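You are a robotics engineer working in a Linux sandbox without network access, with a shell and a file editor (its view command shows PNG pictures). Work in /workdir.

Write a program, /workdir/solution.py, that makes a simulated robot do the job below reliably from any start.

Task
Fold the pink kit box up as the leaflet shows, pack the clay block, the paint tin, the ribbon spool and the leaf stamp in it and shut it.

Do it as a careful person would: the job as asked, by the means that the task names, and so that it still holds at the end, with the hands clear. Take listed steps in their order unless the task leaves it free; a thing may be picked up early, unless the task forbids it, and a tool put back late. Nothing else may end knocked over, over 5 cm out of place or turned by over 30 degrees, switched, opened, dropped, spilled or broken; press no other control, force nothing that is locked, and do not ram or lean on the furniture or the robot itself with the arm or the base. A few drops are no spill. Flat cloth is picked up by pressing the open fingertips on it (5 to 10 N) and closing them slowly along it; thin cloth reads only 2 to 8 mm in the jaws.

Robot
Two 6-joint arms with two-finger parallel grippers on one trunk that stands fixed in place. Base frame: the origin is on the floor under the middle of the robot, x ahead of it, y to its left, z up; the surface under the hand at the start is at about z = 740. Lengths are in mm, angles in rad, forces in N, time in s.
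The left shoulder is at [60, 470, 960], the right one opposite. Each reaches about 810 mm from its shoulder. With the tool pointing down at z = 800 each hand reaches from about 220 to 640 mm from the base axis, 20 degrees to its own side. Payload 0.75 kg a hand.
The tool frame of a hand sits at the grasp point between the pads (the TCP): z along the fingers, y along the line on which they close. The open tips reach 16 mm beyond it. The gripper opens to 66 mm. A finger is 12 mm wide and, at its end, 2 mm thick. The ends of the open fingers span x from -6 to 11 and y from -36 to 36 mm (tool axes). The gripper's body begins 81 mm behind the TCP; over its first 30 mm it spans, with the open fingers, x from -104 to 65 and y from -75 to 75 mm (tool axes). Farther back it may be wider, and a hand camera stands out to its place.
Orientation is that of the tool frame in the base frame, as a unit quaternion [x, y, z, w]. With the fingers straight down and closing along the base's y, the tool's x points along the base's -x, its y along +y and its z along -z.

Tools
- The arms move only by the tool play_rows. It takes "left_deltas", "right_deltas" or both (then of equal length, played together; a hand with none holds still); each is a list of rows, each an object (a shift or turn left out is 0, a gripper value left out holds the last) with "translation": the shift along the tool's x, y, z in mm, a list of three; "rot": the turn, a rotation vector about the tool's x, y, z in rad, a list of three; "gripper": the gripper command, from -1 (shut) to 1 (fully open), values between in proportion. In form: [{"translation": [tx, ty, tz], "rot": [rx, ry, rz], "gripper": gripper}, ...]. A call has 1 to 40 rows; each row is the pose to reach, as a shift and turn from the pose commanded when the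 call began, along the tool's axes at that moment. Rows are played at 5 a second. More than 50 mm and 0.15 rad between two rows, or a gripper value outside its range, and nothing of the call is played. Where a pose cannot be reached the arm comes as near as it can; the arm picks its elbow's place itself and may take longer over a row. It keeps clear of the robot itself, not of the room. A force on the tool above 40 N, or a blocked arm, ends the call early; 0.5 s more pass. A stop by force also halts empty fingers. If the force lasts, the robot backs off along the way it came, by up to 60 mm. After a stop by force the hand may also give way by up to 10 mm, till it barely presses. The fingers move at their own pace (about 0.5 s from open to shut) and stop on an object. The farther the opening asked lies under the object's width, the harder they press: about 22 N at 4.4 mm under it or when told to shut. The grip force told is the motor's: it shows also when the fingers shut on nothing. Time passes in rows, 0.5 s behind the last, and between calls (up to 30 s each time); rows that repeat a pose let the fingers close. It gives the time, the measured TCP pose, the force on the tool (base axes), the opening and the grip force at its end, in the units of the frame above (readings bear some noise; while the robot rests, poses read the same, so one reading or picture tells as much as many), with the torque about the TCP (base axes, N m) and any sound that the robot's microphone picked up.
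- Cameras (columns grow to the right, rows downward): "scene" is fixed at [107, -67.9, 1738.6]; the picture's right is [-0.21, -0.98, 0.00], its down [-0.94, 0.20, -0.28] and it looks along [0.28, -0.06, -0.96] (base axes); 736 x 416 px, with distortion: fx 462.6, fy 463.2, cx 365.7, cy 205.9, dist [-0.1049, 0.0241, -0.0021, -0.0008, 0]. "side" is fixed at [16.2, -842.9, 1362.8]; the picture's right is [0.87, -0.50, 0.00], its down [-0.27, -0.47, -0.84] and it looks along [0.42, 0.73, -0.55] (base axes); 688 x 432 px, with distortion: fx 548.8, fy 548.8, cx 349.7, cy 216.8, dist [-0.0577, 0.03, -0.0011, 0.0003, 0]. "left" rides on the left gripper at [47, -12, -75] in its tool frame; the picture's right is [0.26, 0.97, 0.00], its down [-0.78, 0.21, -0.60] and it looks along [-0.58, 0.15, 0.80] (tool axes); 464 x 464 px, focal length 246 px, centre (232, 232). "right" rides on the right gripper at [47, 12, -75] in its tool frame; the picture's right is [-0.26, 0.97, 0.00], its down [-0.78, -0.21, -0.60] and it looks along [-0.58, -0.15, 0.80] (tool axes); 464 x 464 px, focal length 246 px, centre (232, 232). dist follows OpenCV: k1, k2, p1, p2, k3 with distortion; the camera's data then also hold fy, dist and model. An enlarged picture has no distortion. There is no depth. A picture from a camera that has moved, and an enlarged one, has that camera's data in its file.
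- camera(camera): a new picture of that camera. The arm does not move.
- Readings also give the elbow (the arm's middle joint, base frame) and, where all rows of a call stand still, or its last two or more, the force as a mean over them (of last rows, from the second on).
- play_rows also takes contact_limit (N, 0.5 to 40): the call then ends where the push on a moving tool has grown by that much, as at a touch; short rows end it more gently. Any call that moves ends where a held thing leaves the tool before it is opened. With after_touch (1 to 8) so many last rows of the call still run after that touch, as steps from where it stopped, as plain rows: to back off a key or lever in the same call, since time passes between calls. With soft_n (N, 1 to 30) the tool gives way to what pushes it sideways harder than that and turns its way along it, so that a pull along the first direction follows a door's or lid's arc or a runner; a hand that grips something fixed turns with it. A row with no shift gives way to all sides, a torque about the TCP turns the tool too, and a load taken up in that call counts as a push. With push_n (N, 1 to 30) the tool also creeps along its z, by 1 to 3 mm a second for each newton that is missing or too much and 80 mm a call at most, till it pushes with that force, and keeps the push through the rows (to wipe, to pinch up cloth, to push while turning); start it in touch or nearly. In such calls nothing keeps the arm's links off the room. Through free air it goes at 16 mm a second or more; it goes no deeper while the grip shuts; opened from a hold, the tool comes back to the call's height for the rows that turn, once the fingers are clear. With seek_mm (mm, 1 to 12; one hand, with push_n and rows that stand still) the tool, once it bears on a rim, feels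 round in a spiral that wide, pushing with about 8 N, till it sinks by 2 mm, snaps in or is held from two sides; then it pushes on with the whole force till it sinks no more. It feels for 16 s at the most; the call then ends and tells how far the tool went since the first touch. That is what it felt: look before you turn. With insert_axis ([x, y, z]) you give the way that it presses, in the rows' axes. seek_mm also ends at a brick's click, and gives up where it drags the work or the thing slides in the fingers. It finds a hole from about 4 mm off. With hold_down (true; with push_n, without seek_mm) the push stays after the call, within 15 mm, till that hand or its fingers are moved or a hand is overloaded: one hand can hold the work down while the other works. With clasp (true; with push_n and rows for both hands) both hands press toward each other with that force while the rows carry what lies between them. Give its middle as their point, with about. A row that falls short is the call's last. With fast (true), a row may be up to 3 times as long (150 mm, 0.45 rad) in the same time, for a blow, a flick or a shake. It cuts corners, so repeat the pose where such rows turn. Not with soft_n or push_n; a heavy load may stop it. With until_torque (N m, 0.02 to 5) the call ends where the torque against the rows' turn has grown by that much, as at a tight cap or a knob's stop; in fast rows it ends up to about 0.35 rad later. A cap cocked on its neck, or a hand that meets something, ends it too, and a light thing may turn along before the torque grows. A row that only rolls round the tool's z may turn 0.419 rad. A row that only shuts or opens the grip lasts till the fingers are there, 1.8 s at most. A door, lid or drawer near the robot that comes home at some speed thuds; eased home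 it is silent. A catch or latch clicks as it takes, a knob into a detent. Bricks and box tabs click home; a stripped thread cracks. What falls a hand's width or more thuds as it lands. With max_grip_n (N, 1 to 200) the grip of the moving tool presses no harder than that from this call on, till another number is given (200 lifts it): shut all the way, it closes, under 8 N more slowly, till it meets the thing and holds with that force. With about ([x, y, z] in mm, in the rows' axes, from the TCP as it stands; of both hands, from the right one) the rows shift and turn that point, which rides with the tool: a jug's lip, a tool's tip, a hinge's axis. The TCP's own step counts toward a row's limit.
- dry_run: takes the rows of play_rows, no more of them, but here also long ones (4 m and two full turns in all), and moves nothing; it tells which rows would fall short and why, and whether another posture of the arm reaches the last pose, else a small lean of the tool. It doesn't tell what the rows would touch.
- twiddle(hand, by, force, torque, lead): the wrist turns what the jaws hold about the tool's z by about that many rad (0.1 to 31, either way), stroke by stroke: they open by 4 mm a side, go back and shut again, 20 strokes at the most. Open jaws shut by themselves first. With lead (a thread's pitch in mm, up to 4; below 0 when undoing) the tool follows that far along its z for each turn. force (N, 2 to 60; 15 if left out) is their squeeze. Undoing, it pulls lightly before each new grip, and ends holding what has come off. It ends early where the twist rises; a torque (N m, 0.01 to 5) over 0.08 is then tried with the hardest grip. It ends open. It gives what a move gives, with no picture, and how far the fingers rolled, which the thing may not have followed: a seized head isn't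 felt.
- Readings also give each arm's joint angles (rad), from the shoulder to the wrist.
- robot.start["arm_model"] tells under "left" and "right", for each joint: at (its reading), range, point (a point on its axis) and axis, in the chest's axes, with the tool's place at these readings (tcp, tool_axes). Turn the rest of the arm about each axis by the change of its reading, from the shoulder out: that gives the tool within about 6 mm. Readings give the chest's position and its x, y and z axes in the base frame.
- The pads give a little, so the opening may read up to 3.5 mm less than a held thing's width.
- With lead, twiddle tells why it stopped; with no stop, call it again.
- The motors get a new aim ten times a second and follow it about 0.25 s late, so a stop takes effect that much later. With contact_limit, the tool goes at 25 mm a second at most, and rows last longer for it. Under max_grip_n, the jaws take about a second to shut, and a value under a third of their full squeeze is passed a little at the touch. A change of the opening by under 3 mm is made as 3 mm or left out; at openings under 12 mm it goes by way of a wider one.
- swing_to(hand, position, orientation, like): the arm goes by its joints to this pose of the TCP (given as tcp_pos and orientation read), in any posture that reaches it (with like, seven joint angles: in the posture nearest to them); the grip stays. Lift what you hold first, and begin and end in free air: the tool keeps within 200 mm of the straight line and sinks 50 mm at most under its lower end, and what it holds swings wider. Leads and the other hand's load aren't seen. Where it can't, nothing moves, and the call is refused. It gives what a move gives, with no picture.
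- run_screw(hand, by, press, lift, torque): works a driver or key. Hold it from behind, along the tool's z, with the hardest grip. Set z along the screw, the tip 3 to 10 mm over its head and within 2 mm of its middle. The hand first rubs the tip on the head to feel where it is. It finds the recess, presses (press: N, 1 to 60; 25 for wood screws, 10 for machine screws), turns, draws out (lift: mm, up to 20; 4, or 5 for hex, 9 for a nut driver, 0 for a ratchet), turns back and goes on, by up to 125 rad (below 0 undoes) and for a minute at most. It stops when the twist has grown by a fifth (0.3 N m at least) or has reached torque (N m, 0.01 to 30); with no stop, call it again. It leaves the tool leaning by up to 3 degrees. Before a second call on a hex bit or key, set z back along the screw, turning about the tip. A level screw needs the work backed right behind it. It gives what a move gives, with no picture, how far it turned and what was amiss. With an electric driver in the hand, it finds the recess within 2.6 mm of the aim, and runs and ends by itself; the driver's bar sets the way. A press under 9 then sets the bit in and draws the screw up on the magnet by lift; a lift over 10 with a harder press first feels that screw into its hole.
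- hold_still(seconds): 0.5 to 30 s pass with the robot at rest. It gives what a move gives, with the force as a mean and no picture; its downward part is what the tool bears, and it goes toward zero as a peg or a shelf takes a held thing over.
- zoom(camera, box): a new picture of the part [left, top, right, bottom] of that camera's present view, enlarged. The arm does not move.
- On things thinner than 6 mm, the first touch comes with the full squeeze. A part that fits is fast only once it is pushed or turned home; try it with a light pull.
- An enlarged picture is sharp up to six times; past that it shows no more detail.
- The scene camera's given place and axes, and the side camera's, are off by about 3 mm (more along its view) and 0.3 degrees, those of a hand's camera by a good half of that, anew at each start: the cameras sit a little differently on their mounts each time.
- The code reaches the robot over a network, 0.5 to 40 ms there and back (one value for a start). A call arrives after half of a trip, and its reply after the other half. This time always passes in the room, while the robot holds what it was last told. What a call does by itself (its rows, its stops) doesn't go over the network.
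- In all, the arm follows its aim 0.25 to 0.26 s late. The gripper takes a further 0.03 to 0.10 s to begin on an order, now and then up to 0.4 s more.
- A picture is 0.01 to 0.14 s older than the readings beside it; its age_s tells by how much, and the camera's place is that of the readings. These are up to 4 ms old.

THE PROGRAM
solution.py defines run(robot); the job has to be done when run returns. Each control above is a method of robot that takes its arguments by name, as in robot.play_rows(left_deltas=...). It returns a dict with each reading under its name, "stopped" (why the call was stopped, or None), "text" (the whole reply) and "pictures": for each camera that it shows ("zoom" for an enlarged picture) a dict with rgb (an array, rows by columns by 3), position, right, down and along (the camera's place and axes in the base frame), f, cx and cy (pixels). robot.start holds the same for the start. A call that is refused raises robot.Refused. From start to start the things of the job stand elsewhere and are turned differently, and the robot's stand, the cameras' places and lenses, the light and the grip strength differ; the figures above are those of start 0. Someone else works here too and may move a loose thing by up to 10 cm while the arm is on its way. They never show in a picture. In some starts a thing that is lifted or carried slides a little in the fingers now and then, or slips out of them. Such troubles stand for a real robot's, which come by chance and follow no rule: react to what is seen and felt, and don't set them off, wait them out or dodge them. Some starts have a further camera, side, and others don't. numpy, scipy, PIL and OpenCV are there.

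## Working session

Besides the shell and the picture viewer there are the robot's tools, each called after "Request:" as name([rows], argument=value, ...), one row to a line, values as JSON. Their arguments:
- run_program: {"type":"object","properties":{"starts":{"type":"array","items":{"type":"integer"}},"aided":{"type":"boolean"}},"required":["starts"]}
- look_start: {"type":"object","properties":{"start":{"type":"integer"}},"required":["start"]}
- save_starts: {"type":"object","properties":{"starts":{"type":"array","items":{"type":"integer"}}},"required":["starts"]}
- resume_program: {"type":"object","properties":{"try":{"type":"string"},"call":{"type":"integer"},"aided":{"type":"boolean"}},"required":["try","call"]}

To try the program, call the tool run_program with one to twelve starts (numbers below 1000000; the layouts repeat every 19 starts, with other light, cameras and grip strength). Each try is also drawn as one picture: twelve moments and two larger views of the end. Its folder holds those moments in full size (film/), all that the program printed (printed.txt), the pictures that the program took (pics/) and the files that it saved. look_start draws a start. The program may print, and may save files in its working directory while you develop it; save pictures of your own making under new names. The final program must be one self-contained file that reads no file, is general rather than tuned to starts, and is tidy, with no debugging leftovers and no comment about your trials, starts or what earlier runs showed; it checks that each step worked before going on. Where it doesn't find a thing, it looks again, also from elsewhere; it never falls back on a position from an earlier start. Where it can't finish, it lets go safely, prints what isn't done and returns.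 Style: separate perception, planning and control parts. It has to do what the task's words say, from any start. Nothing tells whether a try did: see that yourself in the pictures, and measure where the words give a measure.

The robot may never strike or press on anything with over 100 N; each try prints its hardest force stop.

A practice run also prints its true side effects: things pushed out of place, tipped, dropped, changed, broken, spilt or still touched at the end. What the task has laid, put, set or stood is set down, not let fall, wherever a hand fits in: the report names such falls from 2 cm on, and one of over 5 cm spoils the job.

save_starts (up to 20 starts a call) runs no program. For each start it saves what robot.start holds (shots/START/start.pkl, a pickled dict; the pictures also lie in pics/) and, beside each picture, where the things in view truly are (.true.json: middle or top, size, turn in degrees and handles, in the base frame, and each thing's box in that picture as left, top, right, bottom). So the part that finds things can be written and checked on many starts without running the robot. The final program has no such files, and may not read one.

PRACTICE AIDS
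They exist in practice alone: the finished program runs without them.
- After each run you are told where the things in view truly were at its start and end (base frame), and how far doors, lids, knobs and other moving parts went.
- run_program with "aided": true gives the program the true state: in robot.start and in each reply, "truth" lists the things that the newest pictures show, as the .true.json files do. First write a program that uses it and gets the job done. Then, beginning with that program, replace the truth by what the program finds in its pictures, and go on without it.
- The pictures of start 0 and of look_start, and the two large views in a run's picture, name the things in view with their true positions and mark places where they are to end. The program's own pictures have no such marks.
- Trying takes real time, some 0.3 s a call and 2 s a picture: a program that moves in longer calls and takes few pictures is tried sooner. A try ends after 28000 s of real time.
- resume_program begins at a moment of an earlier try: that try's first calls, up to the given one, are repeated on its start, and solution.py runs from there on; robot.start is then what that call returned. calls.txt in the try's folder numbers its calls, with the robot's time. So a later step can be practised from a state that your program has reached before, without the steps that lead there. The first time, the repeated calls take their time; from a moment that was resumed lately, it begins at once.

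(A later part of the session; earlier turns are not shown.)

```bash
cd /workdir; cat src/4_control.py src/6_job.py
```

```text
# ========================================================================= control

STIFFNESS = np.array([190, 350, 280, 65, 120, 50.0])  # of the joints, N m / rad
BRACING = 0.5                                        # the share of a push that the other hand takes
LOAD_FRICTION = 0.7                                  # the share of a load by which a lifting shoulder's friction grows
MOST_LEAD = 15.0                                     # how far a hand aims beyond its way at the most
ROW_SHIFT, ROW_TURN = 42.0, 0.13                     # the most that one row moves

# A place for the fingertips, with the force that they are to exert there, the row length on the way
# to it, the directions in which they must truly get there, those in which they feel for the work,
# the folds that the hand's camera must show there, the seconds that they stay there, and the part of
# the stroke that it belongs to. A Row is the same in joint angles.
Way = namedtuple("Way", "tip R gap push step firm feel folds dwell part",
                 defaults=(NO_FORCE, ROW_SHIFT, (), (), None, 0, ""))
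EVERY_WAY = tuple(np.eye(3))
Row = namedtuple("Row", "q gap push planted", defaults=(False,))


def friction_band(q):
    """How far each joint's command must lead it, when moving back and when moving forth."""
    reach = UPPER_ARM[0] * np.cos(q[1]) + UPPER_ARM[2] * np.sin(q[1]) + FOREARM * np.sin(q[1] + q[2])
    return (np.array([-4, -9 - 0.077 * reach, -16, -5, -6.5, -6]) / 1000,
            np.array([3, -4, 3.5, 5, 6.5, 6]) / 1000)


class Arm:
    """One arm: its readings, their errors, and the commands that make up for soft joints."""

    def __init__(self, hand, belief, reply):
        self.hand, self.belief = hand, belief
        self.read(reply)
        self.aim, self.lead = Row(self.q, OPEN, NO_FORCE), np.zeros(6)
        self.lose_track()

    def read(self, reply):
        self.q = np.delete(reply[self.hand + "_joint angles"], 2)
        self.tcp = np.array(reply[self.hand + "_tcp_pos"])
        self.R = Rotation.from_quat(reply[self.hand + "_orientation"]).as_matrix()
        self.gap = reply[self.hand + "_finger_gap"]

    def lose_track(self):
        """A stop has set the command to about where the arm reads."""
        self.command = self.loaded = self.q
        self.aim = Row(self.q, self.aim.gap, NO_FORCE)
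        self.tracked = False

    def corrected(self, q, tcp, R):
        error = self.belief.hand_error(self.hand, q)
        R = spin(error[3:]) @ R
        return tcp + error[:3] + R @ TIP, R

    @property
    def tip(self):
        """Where the fingertips truly are."""
        return self.corrected(self.q, self.tcp, self.R)[0]

    @property
    def goal(self):
        """Where the fingertips were last sent."""
        return Way(*self.corrected(self.aim.q, *forward(self.hand, self.aim.q)[:2]), self.aim.gap, self.aim.push)

    def joints(self, tip, R):
        """The joint readings at which the hand truly has this pose."""
        q = inverse(self.hand, tip - R @ TIP, R)
        for _ in range(2):
            if q is not None:
                error = self.belief.hand_error(self.hand, q)
                q = inverse(self.hand, tip - R @ TIP - error[:3], spin(-error[3:]) @ R)
        if q is None:
            raise Trouble(f"the {self.hand} hand cannot reach {np.round(tip)}")
        return q

    def spheres(self, rows):
        """Centres and radii of the spheres that hold the hand and forearm, for each row."""
        faults = self.belief.mean[self.belief.index[self.hand]]
        centres, radii = zip(*(balls(self.hand, row.q + faults[:6], row.gap) for row in rows))
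        return np.array(centres) + faults[8:11], np.array(radii)

    def line(self, ways, start=None):
        """Rows that lead the fingertips along straight lines through the ways."""
        rows, last = [], start or self.goal
        for way in ways:
            twist = rotvec(last.R.T @ way.R)
            count = int(max(1, np.ceil(np.linalg.norm(way.tip - last.tip) / way.step),
                            np.ceil(np.linalg.norm(twist) / ROW_TURN), np.ceil(abs(way.gap - last.gap) / 22),
                            np.ceil(np.linalg.norm(way.push - last.push) / 5)))
            for part in np.arange(1, count + 1) / count:
                q = self.joints(last.tip + part * (way.tip - last.tip), last.R @ spin(part * twist))
                rows.append(Row(q, last.gap + part * (way.gap - last.gap), last.push + part * (way.push - last.push)))
            last = way
        return rows

    def sweep(self, start, end, gap):
        """Rows that turn all joints evenly from one posture to another."""
        poses = [forward(self.hand, q) for q in np.linspace(start, end, 9)]
        pace = max(max(np.linalg.norm(b.tcp - a.tcp) / ROW_SHIFT, np.linalg.norm(rotvec(a.R.T @ b.R)) / ROW_TURN)
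                   for a, b in zip(poses, poses[1:]))
        return [Row(q, gap, NO_FORCE) for q in np.linspace(start, end, int(8 * pace) + 2)[1:]]

    def commands(self, rows):
        """Joint commands, with the gap as a seventh value, led by what friction and the push will cost."""
        commands = [np.r_[self.command, self.aim.gap]]
        for row in rows:
            posture = forward(self.hand, row.q)
            wrench = np.r_[row.push, np.cross(posture.R @ TIP, row.push)]
            loaded = row.q + posture.jacobian.T @ wrench / 1000 / STIFFNESS
            low, high = friction_band(row.q)
            low[1] = min(low[1] + LOAD_FRICTION * (loaded[1] - row.q[1]), high[1] - 0.01)
            moving = np.clip((loaded - self.loaded) / 0.002, -1, 1) * (not row.planted)
            self.lead = np.clip(self.lead + np.abs(moving) * (np.where(moving > 0, high, low) - self.lead), low, high)
            self.aim, self.loaded, self.command = row, loaded, loaded + self.lead
            commands.append(np.r_[self.command, row.gap])
        return np.array(commands)

    def strides(self, commands):
        """The step between each two commands, as a share of the longest row allowed."""
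        poses = [forward(self.hand, command) for command in commands]
        return [max(np.linalg.norm(b.tcp - a.tcp) / 48, np.linalg.norm(rotvec(a.R.T @ b.R)) / 0.144)
                for a, b in zip(poses, poses[1:])]

    def deltas(self, commands):
        """All commands after the first, as rows for play_rows."""
        origin, *poses = (forward(self.hand, command) for command in commands)
        return [{"translation": (origin.R.T @ (pose.tcp - origin.tcp)).tolist(),
                 "rot": rotvec(origin.R.T @ pose.R).tolist(),
                 "gripper": float(np.clip(2 * command[6] / OPEN - 1, -1, 1))}
                for pose, command in zip(poses, commands[1:])]


class Rig:
    """Both arms and the cameras."""

    def __init__(self, robot, belief):
        self.robot = robot
        self.arms = {hand: Arm(hand, belief, robot.start) for hand in HANDS}
        self.clicks = 0

    def take(self, reply):
        self.clicks += sum(line.count("click") for line in reply["text"].splitlines() if line.startswith("heard"))
        for arm in self.arms.values():
            arm.read(reply)
        return reply

    def play(self, paths, **options):
        """Play rows for one hand or both."""
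        count = max(map(len, paths.values()))
        commands = {hand: self.arms[hand].commands(rows + rows[-1:] * (count - len(rows)))
                    for hand, rows in paths.items()}
        splits = np.ceil(np.max([self.arms[hand].strides(commands[hand]) for hand in paths], 0) + 1e-6)
        moments = np.concatenate([[0]] + [steps(i, i + 1, 1 / split + 1e-9) for i, split in enumerate(splits)])
        for first in range(0, len(moments) - 1, 40):
            deltas = {hand + "_deltas": self.arms[hand].deltas(np.column_stack(
                [np.interp(moments[first:first + 41], range(count + 1), column) for column in commands[hand].T]))
                for hand in paths}
            try:
                reply = self.take(self.robot.play_rows(**deltas, **options))
                fault = reply["stopped"] or ("out of reach" in reply["text"] and "a pose was out of reach")
            except self.robot.Refused as refusal:
                fault = str(refusal)
            if fault:
                for hand in paths:
                    self.arms[hand].lose_track()
                raise (Slipped if "left the tool" in fault else Trouble)(f"a move ended early: {fault}")

    def move(self, ways, **options):
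        """Lead the fingertips of one hand or both along straight lines."""
        self.play({hand: self.arms[hand].line(path) for hand, path in ways.items()}, **options)

    def stroke(self, hand, ways, holder=None, shows=None):
        """One hand makes a stroke while the other, if it holds the work down, braces against it.

        The hand aims beyond its firm ways by as much as it takes to get there.
        shows(shot, folds) judges the pictures that are taken on the way.
        """
        arm, bracing = self.arms[hand], self.arms[holder or OTHER[hand]]
        hold, held_at = bracing.aim._replace(push=bracing.aim.push * UP, planted=True), bracing.tip
        lead, beyond = np.zeros(3), np.zeros(3)

        def send(path):
            rows = arm.line([way._replace(tip=way.tip + beyond + lead * bool(way.firm)) for way in path])
            holding = [hold._replace(push=hold.push - BRACING * row.push * [1, 1, 0]) for row in rows]
            self.play({hand: rows, holder: holding} if holder else {hand: rows})

        while ways:
            count = next((i + 1 for i, way in enumerate(ways) if way.firm or way.feel or way.folds or way.dwell), len(ways))
            path, last, ways = ways[:count], ways[count - 1], ways[count:]
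            lead = lead * (count == 1)
            for _ in range(3):
                try:
                    send(path)
                except Slipped:
                    if count > 1:
                        raise
                    continue
                miss = last.tip + beyond + (bracing.tip - held_at) * [1, 1, 0] - arm.tip
                miss = sum((axis * (miss @ axis) for axis in last.firm), np.zeros(3))
                lead, path = np.clip(lead + 0.6 * np.clip(miss, -8, 8), -MOST_LEAD, MOST_LEAD), [last]
                if np.linalg.norm(miss) < (4 if ways and ways[0].firm else 2.5):
                    break
            for direction in last.feel:
                beyond, held_at = direction * np.clip((arm.tip - last.tip) @ direction, 0, 7), bracing.tip
            if last.folds and not shows(self.shoot(hand), last.folds):
                raise Trouble(f"the card did not follow the {hand} hand")
            if last.dwell:
                self.take(self.robot.hold_still(seconds=last.dwell))

    def lift_off(self, *hands, gap=None):
        """The hands ease off, open to the gap if one is given, and rise from the work."""
        paths = {}
        for hand in hands:
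            arm = self.arms[hand]
            there = arm.goal._replace(tip=arm.tip, push=NO_FORCE)
            opened = there._replace(gap=gap or there.gap)
            rise = max(TABLE_Z + 74 - there.tip[2], 20) * UP
            paths[hand] = [there, opened, opened, opened._replace(tip=there.tip + rise, step=20)]
        self.move(paths, max_grip_n=200)

    def regain_track(self, hand):
        """Give the arm an absolute command, from which later rows can be reckoned. Needs free air."""
        arm = self.arms[hand]
        low, high = friction_band(arm.q)
        q = arm.q + (low + high) / 2
        pose = forward(hand, q)
        self.take(self.robot.swing_to(hand=hand, position=pose.tcp.tolist(),
                                      orientation=Rotation.from_matrix(pose.R).as_quat().tolist(),
                                      like=np.insert(q, 2, 0.0).tolist()))
        arm.command, arm.lead = q, np.clip(q - arm.q, low, high)
        arm.loaded = q - arm.lead
        arm.aim, arm.tracked = Row(arm.loaded, arm.aim.gap, NO_FORCE), True

    def shoot(self, camera):
        view = View(self.robot.camera(camera=camera)["pictures"][camera])
        if camera not in HANDS:
            return Shot(camera, view, None, view.origin)
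        arm = self.arms[camera]
        for side in (1, -1):
            view.hide(arm.tcp + ((FINGER_HULL + [0, arm.gap / 2, 0]) * [1, side, 1]) @ arm.R.T)
        return Shot(camera, view, arm.q, arm.tcp)


# ========================================================================= the job

ATTEMPTS = 4
MOST_LAG = 6  # how far the hand may stay above its way while the lid is not stuck
ROLLED_WALL = 14  # the opening reads no more than this on the rolled front wall
GAP_SLACK = 6  # how far the opening may read from the width of a thing that is held
ROLLED = TRAY | {"top": 75, "inner": 104}
UNROLLED = [WALLS_UP | {"front": 49, "top": 55, "inner": 34}, WALLS_UP | {"front": 44, "top": 20, "inner": 8}]

# act() does a step once. outcomes are the folds that it may leave, the wanted ones first, and
# done() tells whether it is finished. The folds in `settles` are then known without looking.
Step = namedtuple("Step", "task act outcomes done attempts settles", defaults=(ATTEMPTS, {}))


class Job:
    def __init__(self, robot):
        self.scene = Scene()
        self.rig = Rig(robot, self.scene.belief)
        self.arms = self.rig.arms
        self.back_raised = False

    @property
    def box(self):
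        return self.scene.box

    def steps(self):
        """The leaflet's steps, with the packing before the last."""
        def fold(task, place, work, name, angles, least, **more):
            return Step(task, partial(self.fold, place, work), [{name: angle} for angle in angles],
                        lambda: self.box.angles[name] > least, **more)

        def ear(task, place, work, name, *angles):
            return fold(task, place, work, name, angles, angles[0] - 32, settles={name: angles[0]})

        lifts = variants(lid_lift_ways, (-250, -235), (25, 15), ["right"], last=60)
        return [
            fold("raising the right-hand wall", SIDES_PLACE, side_work("-"), "side-", (78, 8, 40), 60),
            fold("raising the left-hand wall", SIDES_PLACE, side_work("+"), "side+", (78, 8, 40), 60),
            ear("folding the right-hand front ear", SIDES_PLACE, front_ear_work("-"), "front ear-", 68),
            ear("folding the left-hand front ear", SIDES_PLACE, front_ear_work("+"), "front ear+", 68),
            fold("raising the front wall", FRONT_PLACE, front_work(), "front", (44, 8), 30),
            Step("rolling the front wall over", self.lock_front, [ROLLED] + UNROLLED, self.tray_locked, 7, TRAY),
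            ear("folding the right-hand back ear", FRONT_PLACE, back_ear_work("-"), "back ear-", 92, 30),
            ear("folding the left-hand back ear", BACK_PLACE, back_ear_work("+"), "back ear+", 92, 30),
            fold("folding the left-hand wing", BACK_PLACE, wing_work("+"), "wing+", (88, 8, 50), 83),
            fold("folding the right-hand wing", BACK_PLACE, wing_work("-"), "wing-", (88, 8, 50), 83),
< truncated lines 288-310 >
...olds in step.outcomes[:1]]
            guesses = step.outcomes + unchanged
            try:
                step.act()
            except Trouble as trouble:
                print(f"{step.task}: {trouble}")
                guesses = unchanged + step.outcomes
                self.let_go()
            self.review(guesses)
        if not step.done():
            raise Trouble(f"{step.task} did not work")
        for name, angle in step.settles.items():
            self.scene.belief.reset(name, angle, 0.4)

    # ---- looking

    def survey(self, guesses=()):
        """With the hands out of the way, look at the whole table."""
        self.go_home(*HANDS)
        for _ in range(3):
            self.scene.belief.loosen("box", [3, 3, 1.5])
            if self.scene.take_in(self.rig.shoot("scene"), [{}, *guesses]):
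                return
        raise Trouble("the box is not to be seen")

    def review(self, guesses):
        """See which of the guesses about the folds is right: first from close by, then from above."""
        near = [hand for hand in HANDS if not self.at_home(hand)]
        if near:
            self.scene.belief.loosen("box", [4, 4, 2])
            self.scene.belief.choose([self.rig.shoot(hand) for hand in near], guesses or [{}])
        self.survey(guesses)

    def sight(self, hand):
        """A hand takes a close look at the box, which has to lie where it was seen."""
        shot, belief = self.rig.shoot(hand), self.scene.belief
        if not belief.observe(shot).good and misfit(belief.corrected(shot), self.box) > 3 * CLEARLY:
            raise Trouble(f"the {hand} hand does not see the box where it lay")

    def look_from(self, strokes):
        """The corrected shot from the best of these vantages, or None if none is free."""
        for plan in feasible(self.arms, strokes, None, self.room())[:1]:
            self.approach(plan.stroke)
            shot = self.rig.shoot(plan.stroke.hand)
            self.scene.belief.observe(shot)
            return self.scene.belief.corrected(shot)
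        return None

    def calibrate(self):
        """Each hand looks at the blank from several sides, which shows the faults of its readings."""
        for hand in HANDS:
            points = [self.box.at(*spot) for spot in ((130, 0), (60, 60), (60, -60), (0, -90))]
            for facing in (-100, -35, 35, 100):
                self.look_from(vantages(hand, points, facing))
            self.survey()

    def search(self, names):
        """The hands look over the table, part by part, till these things are found."""
        for hand, along, across in (("right", 280, 480), ("left", 480, 240), ("right", 100, 500),
                                    ("left", 450, 390), ("left", 300, 260), ("right", 0, 420)):
            if all(name in self.scene.things for name in names):
                return
            point = on_table(along, across)
            view = self.look_from([stroke for facing in range(-135, 136, 45) for stroke in vantages(hand, [point], facing)])
            if view:
                self.scene.note_things(view, point, 130)
            self.survey()
        if any(name not in self.scene.things for name in names):
            raise Trouble("the " + " or the ".join(names) + " is not to be found")

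    # ---- moving the hands

    def room(self, without=None):
        return Room(np.vstack([self.scene.obstacles(without), standing(self.box.cloud())]))

    def travel(self, hand, goal, load=None):
        arm, other, room = self.arms[hand], self.arms[OTHER[hand]], self.room(without=load)
        if not arm.tracked:
            self.rig.regain_track(hand)
        target = arm.spheres([Row(arm.joints(goal.tip, goal.R), goal.gap, NO_FORCE)])
        rows = apart(target, other.spheres([other.aim])) > 0 and route(arm, goal, room, other, bool(load))
        if not rows and goal is not HOME[hand]:
            self.go_home(other.hand)
            rows = route(arm, goal, room, other, bool(load))
        if not rows:
            raise NoRoom(f"the {hand} hand finds no free way")
        self.rig.play({hand: rows})

    def at_home(self, hand):
        return np.linalg.norm(self.arms[hand].goal.tip - HOME[hand].tip) < 25

    def go_home(self, *hands):
        """If one hand is in the other's way, it goes first."""
        for hand in hands[:-1]:
            with contextlib.suppress(NoRoom):
                self.go_home(hand)
        for hand in reversed(hands):
            if not self.at_home(hand):
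                self.travel(hand, HOME[hand])

    def approach(self, *strokes):
        """Bring each hand to the start of its stroke."""
        goals = {stroke.hand: stroke.ways(self.box)[0] for stroke in strokes}
        for _ in range(2):
            for hand, goal in goals.items():
                now = self.arms[hand].goal
                if np.linalg.norm(now.tip - goal.tip) > 1 or np.abs(now.R - goal.R).max() > 0.02:
                    self.travel(hand, goal)

    def let_go(self):
        """Both hands open a little and rise, the one that holds the work down last."""
        for arm in sorted(self.arms.values(), key=lambda arm: -arm.aim.push[2]):
            if not self.at_home(arm.hand):
                with contextlib.suppress(Trouble):
                    self.rig.lift_off(arm.hand, gap=np.clip(arm.gap + 12, 28, OPEN))

    # ---- moving the things

    def transfer(self, name, targets):
        """Take a thing and set it down on one of the targets, or on the way to one."""
        take, grip, target = plan_transfer(self.arms, self.scene.things[name], targets, self.box, self.scene.obstacles(name))
        thing, box = self.pick_up(name, take, grip), self.box
        try:
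            self.travel(take.hand, putting_ways(target, grip)[0], load=name)
            if target.foot[2] > TABLE_Z:
                self.sight(take.hand)
                target = target._replace(foot=self.box.at(*box.local(target.foot)))
        except Slipped:
            raise
        except Trouble:
            target = thing
            self.travel(take.hand, putting_ways(target, grip)[0], load=name)
        self.rig.move({take.hand: putting_ways(target, grip)})
        self.rig.move({take.hand: leaving_ways(target, grip)}, max_grip_n=200)
        self.scene.note(target)

    def pick_up(self, name, take, grip):
        """Gives the thing as it lay."""
        hand, arm, thing = take.hand, self.arms[take.hand], self.scene.things[name]
        self.travel(hand, take.ways(thing)[0])
        seen, likeness = find_thing(self.scene.belief.corrected(self.rig.shoot(hand)), name, thing.foot, 25, thing.foot[2])
        twist = 0 if thing.kind.round else (seen.yaw - thing.yaw + 90) % 180 - 90
        if likeness < 0.6 or abs(twist) > 12 or np.linalg.norm(seen.foot - thing.foot) > 18:
            raise Trouble(f"the {name} is not where it was seen")
        thing = seen._replace(yaw=thing.yaw + twist)
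        self.scene.note(thing)
        ways = take.ways(thing)
        self.rig.move({hand: ways})
        self.rig.play({hand: [arm.aim._replace(gap=0)] * 4}, max_grip_n=thing.kind.grip)
        if abs(arm.gap - grip_width(thing, grip)) > GAP_SLACK:
            raise Trouble(f"the {name} is not in the grip")
        self.rig.move({hand: [ways[-1]._replace(tip=ways[-1].tip + 30 * UP, gap=0, step=15)]})
        return thing

    def unpacked(self):
        return [name for name in KINDS if name not in self.scene.packed]

    def pack_next(self):
        name = self.unpacked()[0]
        self.search([name])
        if not lies_at(self.box, PACK_PLACE.box, 20, 8):
            self.bring(PACK_PLACE, around(PACK_PLACE, self.box)[0])
        self.transfer(name, packing_spots(self.scene.things[name], self.box, self.scene.obstacles(name)))

    def clear_the_way(self, place, goal):
        """Set aside the things that lie where the box is going to be moved or folded."""
        self.search(list(KINDS))
        for _ in range(12):
            swept = swept_by(self.box, goal, place)
            in_the_way = [thing for thing in self.scene.loose.values() if gaps_to(swept, thing.cloud()).min() < SWEEP_MARGIN]
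            if not in_the_way:
                return
            thing = min(in_the_way, key=lambda thing: thing.foot @ ACROSS)
            try:
                self.transfer(thing.name, parking_spots(thing, swept, self.scene.obstacles(thing.name)))
            except NoRoom:
                raise
            except Trouble as trouble:
                print(f"setting the {thing.name} aside: {trouble}")
                self.let_go()
            self.survey()
        raise Trouble("the things would not be got out of the way")

    # ---- moving the box

    def bring(self, place, goal):
        for _ in range(4):
            self.clear_the_way(place, goal)
            if self.tray_locked():
                self.tow(goal)
            else:
                self.slide(goal)
            self.survey()
            if lies_at(self.box, goal, 10, 4):
                return
        raise Trouble("the box would not be moved into place")

    def slide(self, goal):
        """Both hands press on the flat card and slide it."""
        strokes = plan_slide(self.arms, self.box, goal, self.room())
        self.approach(*strokes)
        self.sight("left")
        paths = {stroke.hand: stroke.ways(self.box) for stroke in strokes}
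        self.rig.move({hand: ways[:3] for hand, ways in paths.items()})
        self.scene.belief.expect(goal, 20)
        self.rig.move(dragged({hand: ways[2:] for hand, ways in paths.items()}))
        self.rig.lift_off(*HANDS)

    def tow(self, goal):
        """One hand takes the tray by its front wall and draws it along."""
        strokes = [towing(stroke, goal) for stroke in variants(wall_grip_ways, (20, 0, 40, -20, 55, -40))]
        stroke = best(feasible(self.arms, strokes, self.box, Room(self.scene.obstacles())))
        self.approach(stroke)
        self.sight(stroke.hand)
        ways = [way._replace(step=min(way.step, 20)) for way in stroke.ways(self.box)]
        self.scene.belief.expect(goal, 8)
        self.rig.move({stroke.hand: ways})
        self.rig.lift_off(stroke.hand, gap=34)

    # ---- folding

    def get_ready(self, place, work):
        """Bring the box to where there is room for some work, and the hands over it. Gives their strokes."""
        pair = None
        if lies_at(self.box, place.box, 22, 8):
            self.clear_the_way(place, self.box)
            with contextlib.suppress(NoRoom):
                pair = pair_up(self.arms, work, self.box, self.scene.obstacles())
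        if not pair:
            self.bring(place, plan_place(self.arms, work, place, self.box, self.scene.leaflet))
            pair = pair_up(self.arms, work, self.box, self.scene.obstacles())
        self.approach(*reversed(pair))
        self.sight(pair[0].hand)
        return pair

    def fold(self, place, work):
        """One hand holds the card down while the other makes its stroke."""
        stroke, hold = self.get_ready(place, work)
        self.rig.move({hold.hand: hold.ways(self.box)})
        self.rig.stroke(stroke.hand, stroke.ways(self.box), hold.hand, self.scene.shows)
        self.rig.lift_off(hold.hand)

    def tray_locked(self):
        return self.rig.clicks > 0

    def lock_front(self):
        """Roll the front wall over the ears; once it is rolled, press its tabs home."""
        if min(self.box.angles[name] for name in ("front", "side+", "side-")) > 78:
            self.seat_tabs()
            return
        roll, prop = self.get_ready(FRONT_PLACE, roll_work())
        self.sight(prop.hand)
        self.rig.move({prop.hand: prop.ways(self.box)})
        ways = roll.ways(self.box)
        self.rig.stroke(roll.hand, ways, prop.hand)
        for _ in range(3):
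            if self.arms[roll.hand].gap > ROLLED_WALL:
                self.rig.stroke(roll.hand, part_of(ways, "squeeze"), prop.hand)
        self.rig.lift_off(roll.hand, gap=30)
        self.rig.lift_off(prop.hand, gap=54)

    def seat_tabs(self):
        """Pinch the rolled wall's foot and press on its top, till both tabs have clicked."""
        for u, alongs in ((87, (30, 0, -30)), (85, (-40, -20, 0)), (89, (40, 20, 0))):
            for strokes in (variants(pinch_ways, alongs), variants(seat_ways, alongs, (0, 12, -12, 24, -24), u=u)):
                stroke = best(feasible(self.arms, strokes, self.box, Room(self.scene.obstacles(), self.box.cloud())))
                self.approach(stroke)
                self.sight(stroke.hand)
                self.rig.stroke(stroke.hand, stroke.ways(self.box))
                if self.rig.clicks > 1:
                    return

    def raise_back(self):
        self.fold(PACK_PLACE, lid_work(lid_pushes(back_ways), 90))
        self.back_raised = True

    def lid_slope(self):
        return self.box.angles["back"] + self.box.angles["lid"]

    def shut_lid(self):
        """One hand pushes the lid over, while the other holds the tray and guides the flap into it."""
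        push, guide = self.get_ready(PACK_PLACE, shut_work())
        self.sight(guide.hand)
        pushing, guiding = push.ways(self.box), guide.ways(self.box)
        self.rig.stroke(guide.hand, part_of(guiding, "down", "out"))
        self.rig.stroke(push.hand, part_of(pushing, "over"))
        for _ in range(3):
            if self.lid_follows(push.hand, part_of(pushing, "near")):
                self.rig.stroke(guide.hand, part_of(guiding, "scoop"))
                if self.lid_follows(push.hand, part_of(pushing, "in")):
                    self.rig.stroke(guide.hand, part_of(guiding, "away"))
                    self.rig.stroke(push.hand, part_of(pushing, "press"))
                    return
            self.rig.stroke(push.hand, part_of(pushing, "near")[:1])
            self.rig.stroke(guide.hand, part_of(guiding, "out"))
        self.rig.stroke(guide.hand, part_of(guiding, "away"))
        raise Trouble("the lid does not go down")

    def lid_follows(self, hand, ways):
        """Push the lid down way by way, but stop where it is stuck."""
        for way in ways:
            self.rig.stroke(hand, [way])
            if self.arms[hand].tip[2] - way.tip[2] > MOST_LAG:
                return False
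        return True

    def press_lid(self):
        stroke = best(feasible(self.arms, lid_pushes(pressing_ways), self.box, Room(self.scene.obstacles())))
        self.approach(stroke)
        self.rig.stroke(stroke.hand, stroke.ways(self.box))


def run(robot):
    job = Job(robot)
    steps_left = job.steps()
    try:
        job.begin()
        while steps_left:
            job.carry_out(steps_left[0])
            del steps_left[0]
        print("The box is folded, packed and shut.")
    except Trouble as trouble:
        print(f"Stopped: {trouble}. Not done: {', '.join(step.task for step in steps_left)}.")
        job.let_go()
        with contextlib.suppress(Trouble):
            job.go_home(*HANDS)
```

```bash
cd /workdir; sed -n 1,400p src/5_planning.py
```

```text
# ======================================================================== planning

HOME = {"left": Way(np.array([330.0, 290.0, 910.0]), tool_axes(heading(90)), OPEN),
        "right": Way(np.array([260.0, -380.0, 980.0]), tool_axes(heading(90)), OPEN)}
FINGERS = 2 * len(FINGER_BALLS)
BEST_SCORE = 24

# One way of doing a step: ways(subject) gives the hand's path for the box or thing as last seen.
Stroke = namedtuple("Stroke", "hand ways cost")
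Plan = namedtuple("Plan", "score stroke spheres")


class Room:
    """What a hand must keep clear of. Its fingers may come up to what is touchable."""

    def __init__(self, solid, touchable=NOTHING):
        far = [[0.0, 0.0, 0.0]]
        self.for_fingers = cKDTree(np.vstack([solid, far]))
        self.for_body = cKDTree(np.vstack([solid, touchable, far]))

    def headroom(self, tips):
        """How far a thing that is held at these points stays above what lies below it."""
        points = self.for_body.data
        below = np.where(cdist(tips[:, :2], points[:, :2]) < 42, points[:, 2], TABLE_Z)
        return np.min(tips[:, 2] - below.max(1)) - 14

    def clearance(self, centres, radii):
        """How far the spheres of some postures stay outside the margins, at the least."""
        fingers, body = centres[:, :FINGERS], centres[:, FINGERS:]
        chest = np.maximum(centres[..., 0] - CHEST, centres[..., 2] - 860)
        return min(np.min(np.minimum(chest - 15, WALL - 8 - centres @ ALONG) - radii),
                   np.min(self.for_fingers.query(fingers)[0] - radii[:, :FINGERS]),
                   np.min(np.minimum(self.for_body.query(body)[0], body[..., 2] - TABLE_Z) - radii[:, FINGERS:]) - 6)


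def standing(cloud):
    return cloud[cloud[:, 2] > TABLE_Z + 7]


def apart(one, other):
    """How far two arms' spheres stay outside their margin."""
    (a, a_radii), (b, b_radii) = one, other
    return np.min(cdist(a.reshape(-1, 3), b.reshape(-1, 3)) - a_radii.reshape(-1, 1) - b_radii.ravel()) - 15


def feasible(arms, strokes, subject, room):
    """The strokes that can be reached and keep clear, best first."""
    plans = []
    for stroke in strokes:
        ways = stroke.ways(subject)
        ways = ways[:-1:1 + len(ways) // 14] + ways[-1:]
        if not all(comfortable(inverse(stroke.hand, way.tip - way.R @ TIP, way.R)) for way in ways):
            continue
        try:
            rows = [Row(arms[stroke.hand].joints(way.tip, way.R), way.gap, NO_FORCE) for way in ways]
        except Trouble:
            continue
        q = np.array([row.q for row in rows])
        slack = min(np.min(q - JOINT_LOW), np.min(JOINT_HIGH - q))
        spheres = arms[stroke.hand].spheres(rows)
        clearance = room.clearance(*spheres)
        if slack > 0 and clearance > 0:
            plans.append(Plan(min(clearance, 12) + 40 * min(slack, 0.3) - stroke.cost, stroke, spheres))
    return sorted(plans, key=lambda plan: -plan.score)


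def best(plans):
    if not plans:
        raise NoRoom("no hand finds room for this step")
    return plans[0].stroke


def best_pair(firsts, seconds):
    """The best two plans, for different hands, that keep clear of each other."""
    pair, best_score = None, -np.inf
    for first, second in itertools.product(firsts[:30], seconds):
        if first.stroke.hand != second.stroke.hand and first.score + second.score + 15 > best_score:
            gap = apart(first.spheres, second.spheres)
            score = first.score + second.score + min(gap, 30) / 2
            if gap > 0 and score > best_score:
                pair, best_score = (first.stroke, second.stroke), score
    if pair is None:
        raise NoRoom("the two hands find no room for this step")
    return pair


def route(arm, goal, room, other, laden=False):
    """Rows that take a hand to a goal through free air, or None."""
    start, others = arm.goal._replace(push=NO_FORCE), other.spheres([other.aim])

    def least(rows):
        spheres = arm.spheres(rows)
        lowest = np.min(spheres[0][..., 2] - spheres[1]) - TABLE_Z
        tips = spheres[0][:, [0, FINGERS // 2]].mean(1)
        return min(room.clearance(*spheres), apart(spheres, others), room.headroom(tips) if laden else lowest - 10)

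    last = Row(arm.joints(goal.tip, goal.R), goal.gap, NO_FORCE)
    needed = min(5, least([arm.aim]) - 1, least([last]) - 1)
    home = arm.joints(HOME[arm.hand].tip, HOME[arm.hand].R)
    for stops, rise in itertools.product(([], [home]), (0, 15, 30, 50, 80, 120)):
        top = max(min(start.tip[2], goal.tip[2]) + rise, 0)
        try:
            up, down = (way._replace(tip=way.tip + max(top - way.tip[2], 0) * UP) for way in (start, goal))
            rows, descent = arm.line([up]), arm.line([goal], down)
            for q in stops + [arm.joints(down.tip, down.R)]:
                rows += arm.sweep(rows[-1].q, q, goal.gap)
        except Trouble:
            continue
        if least(rows + descent) >= needed:
            return rows + descent
    return None


# ---- strokes on the box. A crease that was bent by some angle springs back about half way.

HOLD_FORCE, SLIDE_FORCE, EDGE_FORCE, PLANT_FORCE = 21.0, 17.0, 14.0, 6.0
SETTING_TIME = 25  # s for which a crease is held, so that it sets and springs back less
LIFTED_REST, BACK_REST = 14, 24  # where the back wall comes to rest under the lid's weight, once lifted and once upright
LEANS = (0, 10, -10, 20, -20, 30, -30)


def spring_back(bent):
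    return 0.53 * max(bent - 7, 0)


def crease_moment(length, bent):
    """What a crease takes on its first bending, in N mm. It gives way at about 20 degrees."""
    return length * np.interp(bent, (0, 20, 30, 60, 90, 130, 175), (0, 2.4, 2.25, 1.5, 1.25, 1.9, 2.7))


def swing(out, inward, degrees):
    return np.cos(np.radians(degrees)) * out + np.sin(np.radians(degrees)) * inward


def named(part, ways):
    return [way._replace(part=part) for way in ways]


def part_of(ways, *parts):
    return [way for way in ways if way.part in parts]


def by_pad(pad, closing, R, gap, push=NO_FORCE, step=ROW_SHIFT):
    """The way that brings the tip of the finger behind `closing` to a point."""
    jaw = R[:, 1] * np.sign(R[:, 1] @ closing)
    return Way(pad + jaw * gap / 2, R, gap, push, step)


def press_ways(box, spot, closing, pitch, lean, flip, force):
    """Shut fingers come down on a spot of the flat card and press."""
    R = tool_axes(box.R @ heading(closing), pitch, lean, flip)
    tip = box.at(*spot, CARD + 6 * abs(R[2, 0]))
    return [Way(tip + 62 * UP, R, 0), Way(tip + 8 * UP, R, 0, step=20), Way(tip, R, 0, -force * UP, 5)]


def postures(ways, hands, cost=0.0, most=45, **fixed):
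    """All the ways of holding shut fingers for a stroke, tilted by no more than `most`."""
    tilts = ((0, 0), (15, 0), (30, 0), (0, 20), (0, -20), (25, 20), (25, -20), (40, 0), (36, 24), (36, -24))
    return [Stroke(hand, partial(ways, closing=closing, pitch=pitch, lean=lean, flip=flip, **fixed),
                   cost + pitch / 10 + abs(lean) / 6)
            for hand, closing, (pitch, lean), flip in itertools.product(hands, range(0, 360, 45), tilts, (1, -1))
            if np.hypot(pitch, lean) <= most]


def presses(hands, spots, force=HOLD_FORCE):
    """All the ways of pressing on one of the spots, which are (u, v, cost)."""
    return [stroke for *spot, cost in spots for stroke in postures(press_ways, hands, cost, spot=spot, force=force)]


def holding_spots(panel, lifted, us, vs):
    """Spots on a panel to hold it against a lift and a push at the point `lifted` beyond its edge.

    A spot costs the more, the easier the panel would tip up or turn about it.
    """
    edges = np.array([PANELS[panel].outline.min(0), PANELS[panel].outline.max(0)])
    beside = (edges[0] < lifted) & (lifted < edges[1])
    leverage = {spot: np.min(np.abs(edges - spot) / np.abs(edges - lifted)) for spot in itertools.product(us, vs)}
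    return [(*spot, 40 * max(0.35 - share, 0) + np.abs(np.subtract(spot, lifted)) @ beside / 6)
            for spot, share in leverage.items() if share > 0.2]


def raise_ways(box, name, size, last, along, lean, twist, flip, gap=26, dwell=0):
    """One finger gets under a flat panel and bends it over to the angle `last`.

    The fingertip stands on the table with one corner against the card's edge. It leans so that
    this corner lifts the edge, and turns so that its other corner goes under the card.
    size is the panel's width out of the hinge, the hinge's length, and the finger's lever.
    """
    (hinge, out, up), (width, length, lever) = box.crease(name), size
    hinge, angle = hinge + along * np.cross(up, out), box.angles[name]

    def way(radial, height, pitch, lean=0.0, yaw=0.0, push=NO_FORCE, step=6, gap=OPEN):
        R = turn(up, -yaw * twist) @ tool_axes(-out, pitch, lean, flip)
        pad = hinge + (radial + 6 * abs(R[:, 0] @ out)) * out + (height - CARD / 2 + 6 * abs(R[2, 0])) * up
        return by_pad(pad, -out, R, gap, push, step)

    if angle < 45:
        edge, planted = -EDGE_FORCE * out, -PLANT_FORCE * up
        ways = [way(width + 7, 66, 4, 0, 6), way(width + 7, 8, 4, 0, 6, step=20), way(width + 6, 0, 4, 0, 6, planted),
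                way(width, 0, 4, 0, 6, edge + planted, 3), way(width, 0, 4, 0, 6, edge + planted * 0.7)._replace(feel=(-out,))]
        ways += [way(width, 0, 4, lean * twist, 6, edge + planted * 0.7) for lean in (5, 10, 15)]
        ways += [way(width - pitch / 10, 0, pitch, 15 * twist, yaw, edge * 0.9 + planted * 0.7)
                 for pitch, yaw in ((7, -1), (12, -8), (18, -8), (24, -8), (30, -8))]
        radius = min(width, 88)
        for bent in steps(4, 32 if width < 60 else 44, 4):
            radial, height = width - radius + radius * np.cos(np.radians(bent)), radius * np.sin(np.radians(bent))
            lift = max(crease_moment(length, bent * radius / width) - 11 * height, 0) / radial
            ways.append(way(radial - 3.5, height - 4, 30, 15 * twist, -8, lift * up - 11 * out))
        ways[-1] = ways[-1]._replace(folds={name: np.degrees(np.arctan2(height, radial))})
    else:
        ways = [way(width + 6, 66, 4, lean), way(width + 6, 24, 22, lean, step=20)]
    first, rest = 40, spring_back(last)
    for bent in np.r_[first, steps(first, last, 8)]:
        radius = lever + np.interp(bent, (first, 62, 110, 170), (4, 0, 0, -8))
        point = swing(out, up, bent) * radius + swing(out, up, bent - 90) * CARD / 2
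        push = swing(out, up, max(bent, 62) + 90) * crease_moment(length, bent) / lever
        settled = np.interp(bent, (first, 75), (0, 1)) if angle < 45 else 1
        ways.append(way(point @ out, point @ up + CARD / 2, np.interp(bent, (first, 90), (30, 12)),
                        15 * twist + settled * (lean - 15 * twist), -8 * (1 - settled), push,
                        gap=np.interp(bent, (first, 90, 135, 160), (OPEN, gap, gap, 0))))
    ways[-1] = ways[-1]._replace(firm=(unit(push),), dwell=dwell)
    for bent in steps(last, rest, 14):
        point = swing(out, up, bent) * np.interp(bent, (rest + 8, last), (width + 9, radius))
        ways.append(way(point @ out + 2, point @ up + 3, 10, lean, step=20, gap=ways[-1].gap))
    return ways + [way(point @ out + 2, width + 24, 10, lean, step=25, gap=ways[-1].gap)]


def ear_ways(box, name, last, along, lean, sway, flip):
    """The fingers take an ear from above, `along` from its hinge, and turn it in to the angle `last`.

    On the way their lean changes by `sway`. They end over the place where the ear was.
    """
    hinge, out, inward = box.crease(name)
    rise = np.cross(out, inward) * np.sign(np.cross(out, inward) @ UP)

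    def way(bent, gap, lift=0.0, step=8):
        y = flip * swing(out, inward, bent + 90)
        z = swing(-rise, swing(out, inward, bent), lean + sway * bent / last)
        return Way(hinge + along * swing(out, inward, bent) + (lift - 9) * rise, np.column_stack([np.cross(y, z), y, z]),
                   gap, step=step)

    first, rest = box.angles[name], spring_back(last)
    return ([way(first, 28, 55), way(first, 28, step=15), way(first, 0), way(first, 0)]
            + [way(bent, 0) for bent in np.r_[steps(first, last, 7), last, steps(last, rest, 14)]]
            + [way(rest, 26), way(rest, 26), way(rest, 26, 55, 20), way(first, 28, 55, 30)])


def flank(R, direction, depth):
    """How far shut fingers stand out from their tips in a level direction, up to `depth` above the tips."""
    length = depth / -R[2, 2]
    x, y = np.abs(direction @ R[:, :2])
    return max(6 * x + 2 * y, (6 + length / 4) * x + (2 + length * 0.37) * y - length * direction @ R[:, 2])


def tuck_ways(box, name, closing, pitch, lean, flip):
    """Shut fingers push an ear round till it lies flat against the inside of its wall."""
    hinge, out, inward = box.crease(name)
    R = tool_axes(box.R @ heading(closing), pitch, lean, flip)

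    def way(bent, force=0.0, rise=0.0, step=9):
        normal = swing(out, inward, bent + 90)
        tip = hinge + 31 * swing(out, inward, bent) - (flank(R, normal, 14) + CARD / 2) * normal + (8 + rise) * UP
        return Way(tip, R, 0, force * normal, step)

    first = -18
    flat = way(178, 9)._replace(firm=(inward,))
    return ([way(first, rise=42), way(first, step=15)] + [way(bent, 3) for bent in steps(first, 170, 12)]
            + [flat, flat] + [way(bent, step=15) for bent in steps(178, 66, 20)] + [way(66, rise=42, step=20)])


def astride(inner, outer, lean, flip):
    """The way that has one fingertip at each of two points."""
    span = inner - outer
    pitch = np.degrees(np.arcsin(unit(span)[2]))
    return Way((inner + outer) / 2, tool_axes(unit(span * [1, 1, 0]), pitch, lean, flip), np.linalg.norm(span))


def prop_ways(box, along, lean, flip):
    """One finger presses on the base while the other stands the right-hand wall upright."""
    def way(height, gap, pitch, push=NO_FORCE, step=5):
        R = tool_axes(box.v, pitch, lean, flip)
        return by_pad(box.at(along, -52, CARD + height + 6 * abs(R[2, 0])), -box.v, R, gap, push, step)

    pressing = -HOLD_FORCE * UP
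    return ([way(62, OPEN, -3), way(8, OPEN, -3, step=20), way(0, OPEN, -3, pressing)]
            + [way(0, gap, pitch, pressing) for gap, pitch in zip(np.linspace(OPEN, 36, 8)[1:], np.linspace(-3, -10, 8)[1:])])


def roll_ways(box, along, lean, flip):
    """One finger rolls the front wall's top over the ears.

    The other first stands the left-hand wall upright, then goes round the corner and backs the front wall.
    Last both shut low down, and lift a little so that the tabs slide over the base.
    """
    def touch(front, top, inner, lever):
        """The point (u, z) of the inner wall at which the finger pushes, and the direction of the push."""
        out, up = np.eye(2)
        point = [91.5, CARD / 2] + 48.5 * swing(out, up, front) + 7 * swing(out, up, front + top)
        return point + lever * swing(out, up, front + top + inner), swing(out, up, front + top + inner + 90)

    def way(bends, v, span, tilt, force, backed=False):
        point, normal = touch(*bends)
        u, z = point - (3 + 4 * abs(normal[0]) * (not backed)) * normal
        pad, push = box.at(u, v, z), force * (normal[0] * box.u * (not backed) + normal[1] * UP)
        return astride(pad, pad + box.R @ span(u, z), tilt, flip)._replace(push=push, step=7, firm=EVERY_WAY)

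    def at_side(bends, v, tilt, force):
        return way(bends, v, lambda u, z: [np.clip(74 - u, -24, 10), 43, np.clip(38 - z, -44, -16)], tilt, force)

    def squeeze(u, z, gap, pitch, force, firm=()):
        return Way(box.at(u, 44, z), tool_axes(-box.u, pitch, lean, flip), gap, -force * UP, 4, firm)

    front, top, inner = (max(box.angles[name], 4) for name in ("front", "top", "inner"))
    lever, force = (np.interp(top + inner, (30, 80), ends) for ends in ((28, 10), (3, 8)))
    ways = [at_side((bent, top, inner, lever), 71, along, force) for bent in np.r_[front, steps(front, 84, 10)]]
    beside = ways[0]._replace(tip=ways[0].tip - 14 * unit(ways[0].push), push=NO_FORCE, firm=(), step=20)
    ways = [beside._replace(tip=beside.tip + 45 * UP + 25 * box.u), beside._replace(tip=beside.tip + 25 * box.u), beside] + ways
    ways += [at_side((84, top, inner, lever), v, along, force) for v in steps(71, 44, 9)]
    for bent in np.r_[top + 8, steps(top + 8, 92, 14)]:
        over = at_side((91, bent, inner + 8, np.interp(bent, (max(top, 40), 92), (lever, 34))), 44,
                       np.interp(bent, (top + 16, 90), (along, -10)), 8)
        ways.append(over._replace(push=over.push - 4 * box.v, firm=(box.u, UP)))
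    rolled = max(inner + 10, 24)
    ways += [way((91, 94, rolled, 36), 44, lambda u, z: [64 * np.cos(angle), 64 * np.sin(angle), -15],
                 np.interp(angle, (0, 1.3), (lean, -10)), 9) for angle in np.radians(np.linspace(75, 0, 6))]
    ways += [way((90, 94, bent, 37), 44, lambda u, z: [93 - u, 0, (u - 93) / 4], lean, 10, True)
             for bent in (rolled + 2, max(rolled + 2, 36))]
    ways += [squeeze(76, z, 37, pitch, 12, EVERY_WAY) for z, pitch in ((20, 8), (15, 4), (11, 2), (7, 0)) if z < 48 - 0.7 * rolled]
    ways += [squeeze(80, 6, 28, 0, 9, (UP,)), squeeze(84, 6, 18, 0, 4, (box.v,))]
    return ways + [squeeze(88, 6, 0, 0, 0)._replace(push=8 * box.u + force * UP, part="squeeze") for force in (-3, 0, 3, 3, 3, 3)]


def seat_ways(box, along, lean, flip, u=87.0):
    """Shut fingers press on top of the rolled wall, which drives its tabs into their slots."""
    R, top = tool_axes(box.v, lean, 0, flip), box.at(u, along, 52)
    return [Way(top + 24 * UP, R, 0), Way(top + 7 * UP, R, 0, step=9, firm=(box.u,)), Way(top, R, 0, -10 * UP, 4),
            Way(top, R, 0, -22 * UP), Way(top, R, 0, -22 * UP), Way(top, R, 0), Way(top + 24 * UP, R, 0, step=12)]


def wall_grip_ways(box, along, lean, flip):
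    """The fingers take the rolled front wall from above."""
    R, tip = tool_axes(box.u, 0, lean, flip), box.at(88, along, 28)
    return [Way(tip + 50 * UP, R, 34), Way(tip, R, 34, step=15), Way(tip, R, 0), Way(tip, R, 0)]


def pinch_ways(box, along, lean, flip):
    """The fingers pinch the foot of the rolled wall, which brings its tabs over their slots."""
    R = tool_axes(box.u, 0, lean, flip)
    foot = Way(box.at(87, along, 4 + 6 * abs(R[2, 0])), R, 34, step=4)
    above = foot._replace(tip=foot.tip + 72 * UP, step=20)
    return ([above, foot._replace(tip=foot.tip + 8 * UP, step=15), foot._replace(firm=EVERY_WAY)]
            + [foot._replace(gap=0)] * 4 + [foot] * 2 + [above])


def lid_lift_ways(box, along, lean, flip, last):
    """The fingers take the right-hand wing and lift the lid by it, which bends the back wall to `last`."""
    def way(bent, gap, rise=0.0, step=14):
        R, t = box.bent({"back": bent}).frames()["lid"]
        pivot = R @ (np.array([along, -82.5, CARD / 2]) + 28 * swing(-np.eye(3)[1], UP, box.angles["wing-"])) + t
        axes = turn(box.v, lean * bent / last) @ tool_axes(box.v, 0, 0, flip)
        return Way(pivot + (8 - rise) * axes[:, 2], axes, gap, step=step)

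    first = box.angles["back"]
    return ([way(first, 30, 50), way(first, 30), way(first, 0), way(first, 0)]
            + [way(bent, 0) for bent in np.r_[steps(first, last, 6), last, steps(last, LIFTED_REST, 12)]]
            + [way(LIFTED_REST, 30)] * 2 + [way(LIFTED_REST, 30, 55, 20)])


def on_lid(box, back, lid, along, lean, flip, closing, force=4.0):
    """Shut fingers push the lid's end from outside: their flank on its edge while it is low, then their tips on its face."""
    slope = back + lid
    R, t = box.bent({"back": back, "lid": lid}).frames()["lid"]
    tilt = np.interp(slope, (20, 90, 135, 180), (16, 24, 24, 20))
    axes = turn(box.v, -tilt) @ turn(box.u, lean) @ tool_axes(box.R @ heading(closing), 0, 0, flip)
    touching = max(slope, 90 - tilt + (14 if closing else 20))
    inward, outward = swing(box.u, -UP, touching), swing(box.u, -UP, touching + 90)
    tip = R @ [-314, along, 0] + t + np.interp(slope, (20, 60), (34, 25)) * inward
    return Way(tip + np.abs(outward @ axes[:, :2]) @ [6, 2] * outward, axes, 0, -force * outward, 14)


def lid_ways(box, last, **hand):
    """Shut fingers push the lid from behind: the back wall rises, and then the lid bends over to `last`."""
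    back, lid = box.angles["back"], box.angles["lid"]
    bends = [(bent, np.interp(bent, (back, 90), (lid, lid + 10))) for bent in np.r_[back, steps(back, 90, 8)]]
    ways = [on_lid(box, *bend, **hand) for bend in bends + [(90, bent) for bent in steps(lid + 10, last, 6)]]
    behind = ways[0]._replace(tip=ways[0].tip - 22 * unit(ways[0].push), push=NO_FORCE, step=20)
    return [behind._replace(tip=behind.tip + np.interp(back + lid, (30, 110), (80, 15)) * UP), behind] + ways


def back_ways(box, **hand):
    """The back wall is pushed upright by the lid, and let down again."""
    *up, upright = lid_ways(box, 12, **hand)
    down = [on_lid(box, bent, 0, force=0, **hand) for bent in steps(90, BACK_REST - 4, 10)]
    behind = down[-1]._replace(tip=down[-1].tip - 15 * box.u)
    return (up + [upright._replace(folds={"back": 90, "lid": 10})] + down
            + [behind, behind._replace(tip=behind.tip + 80 * UP, step=20)])


def pressing_ways(box, **hand):
```

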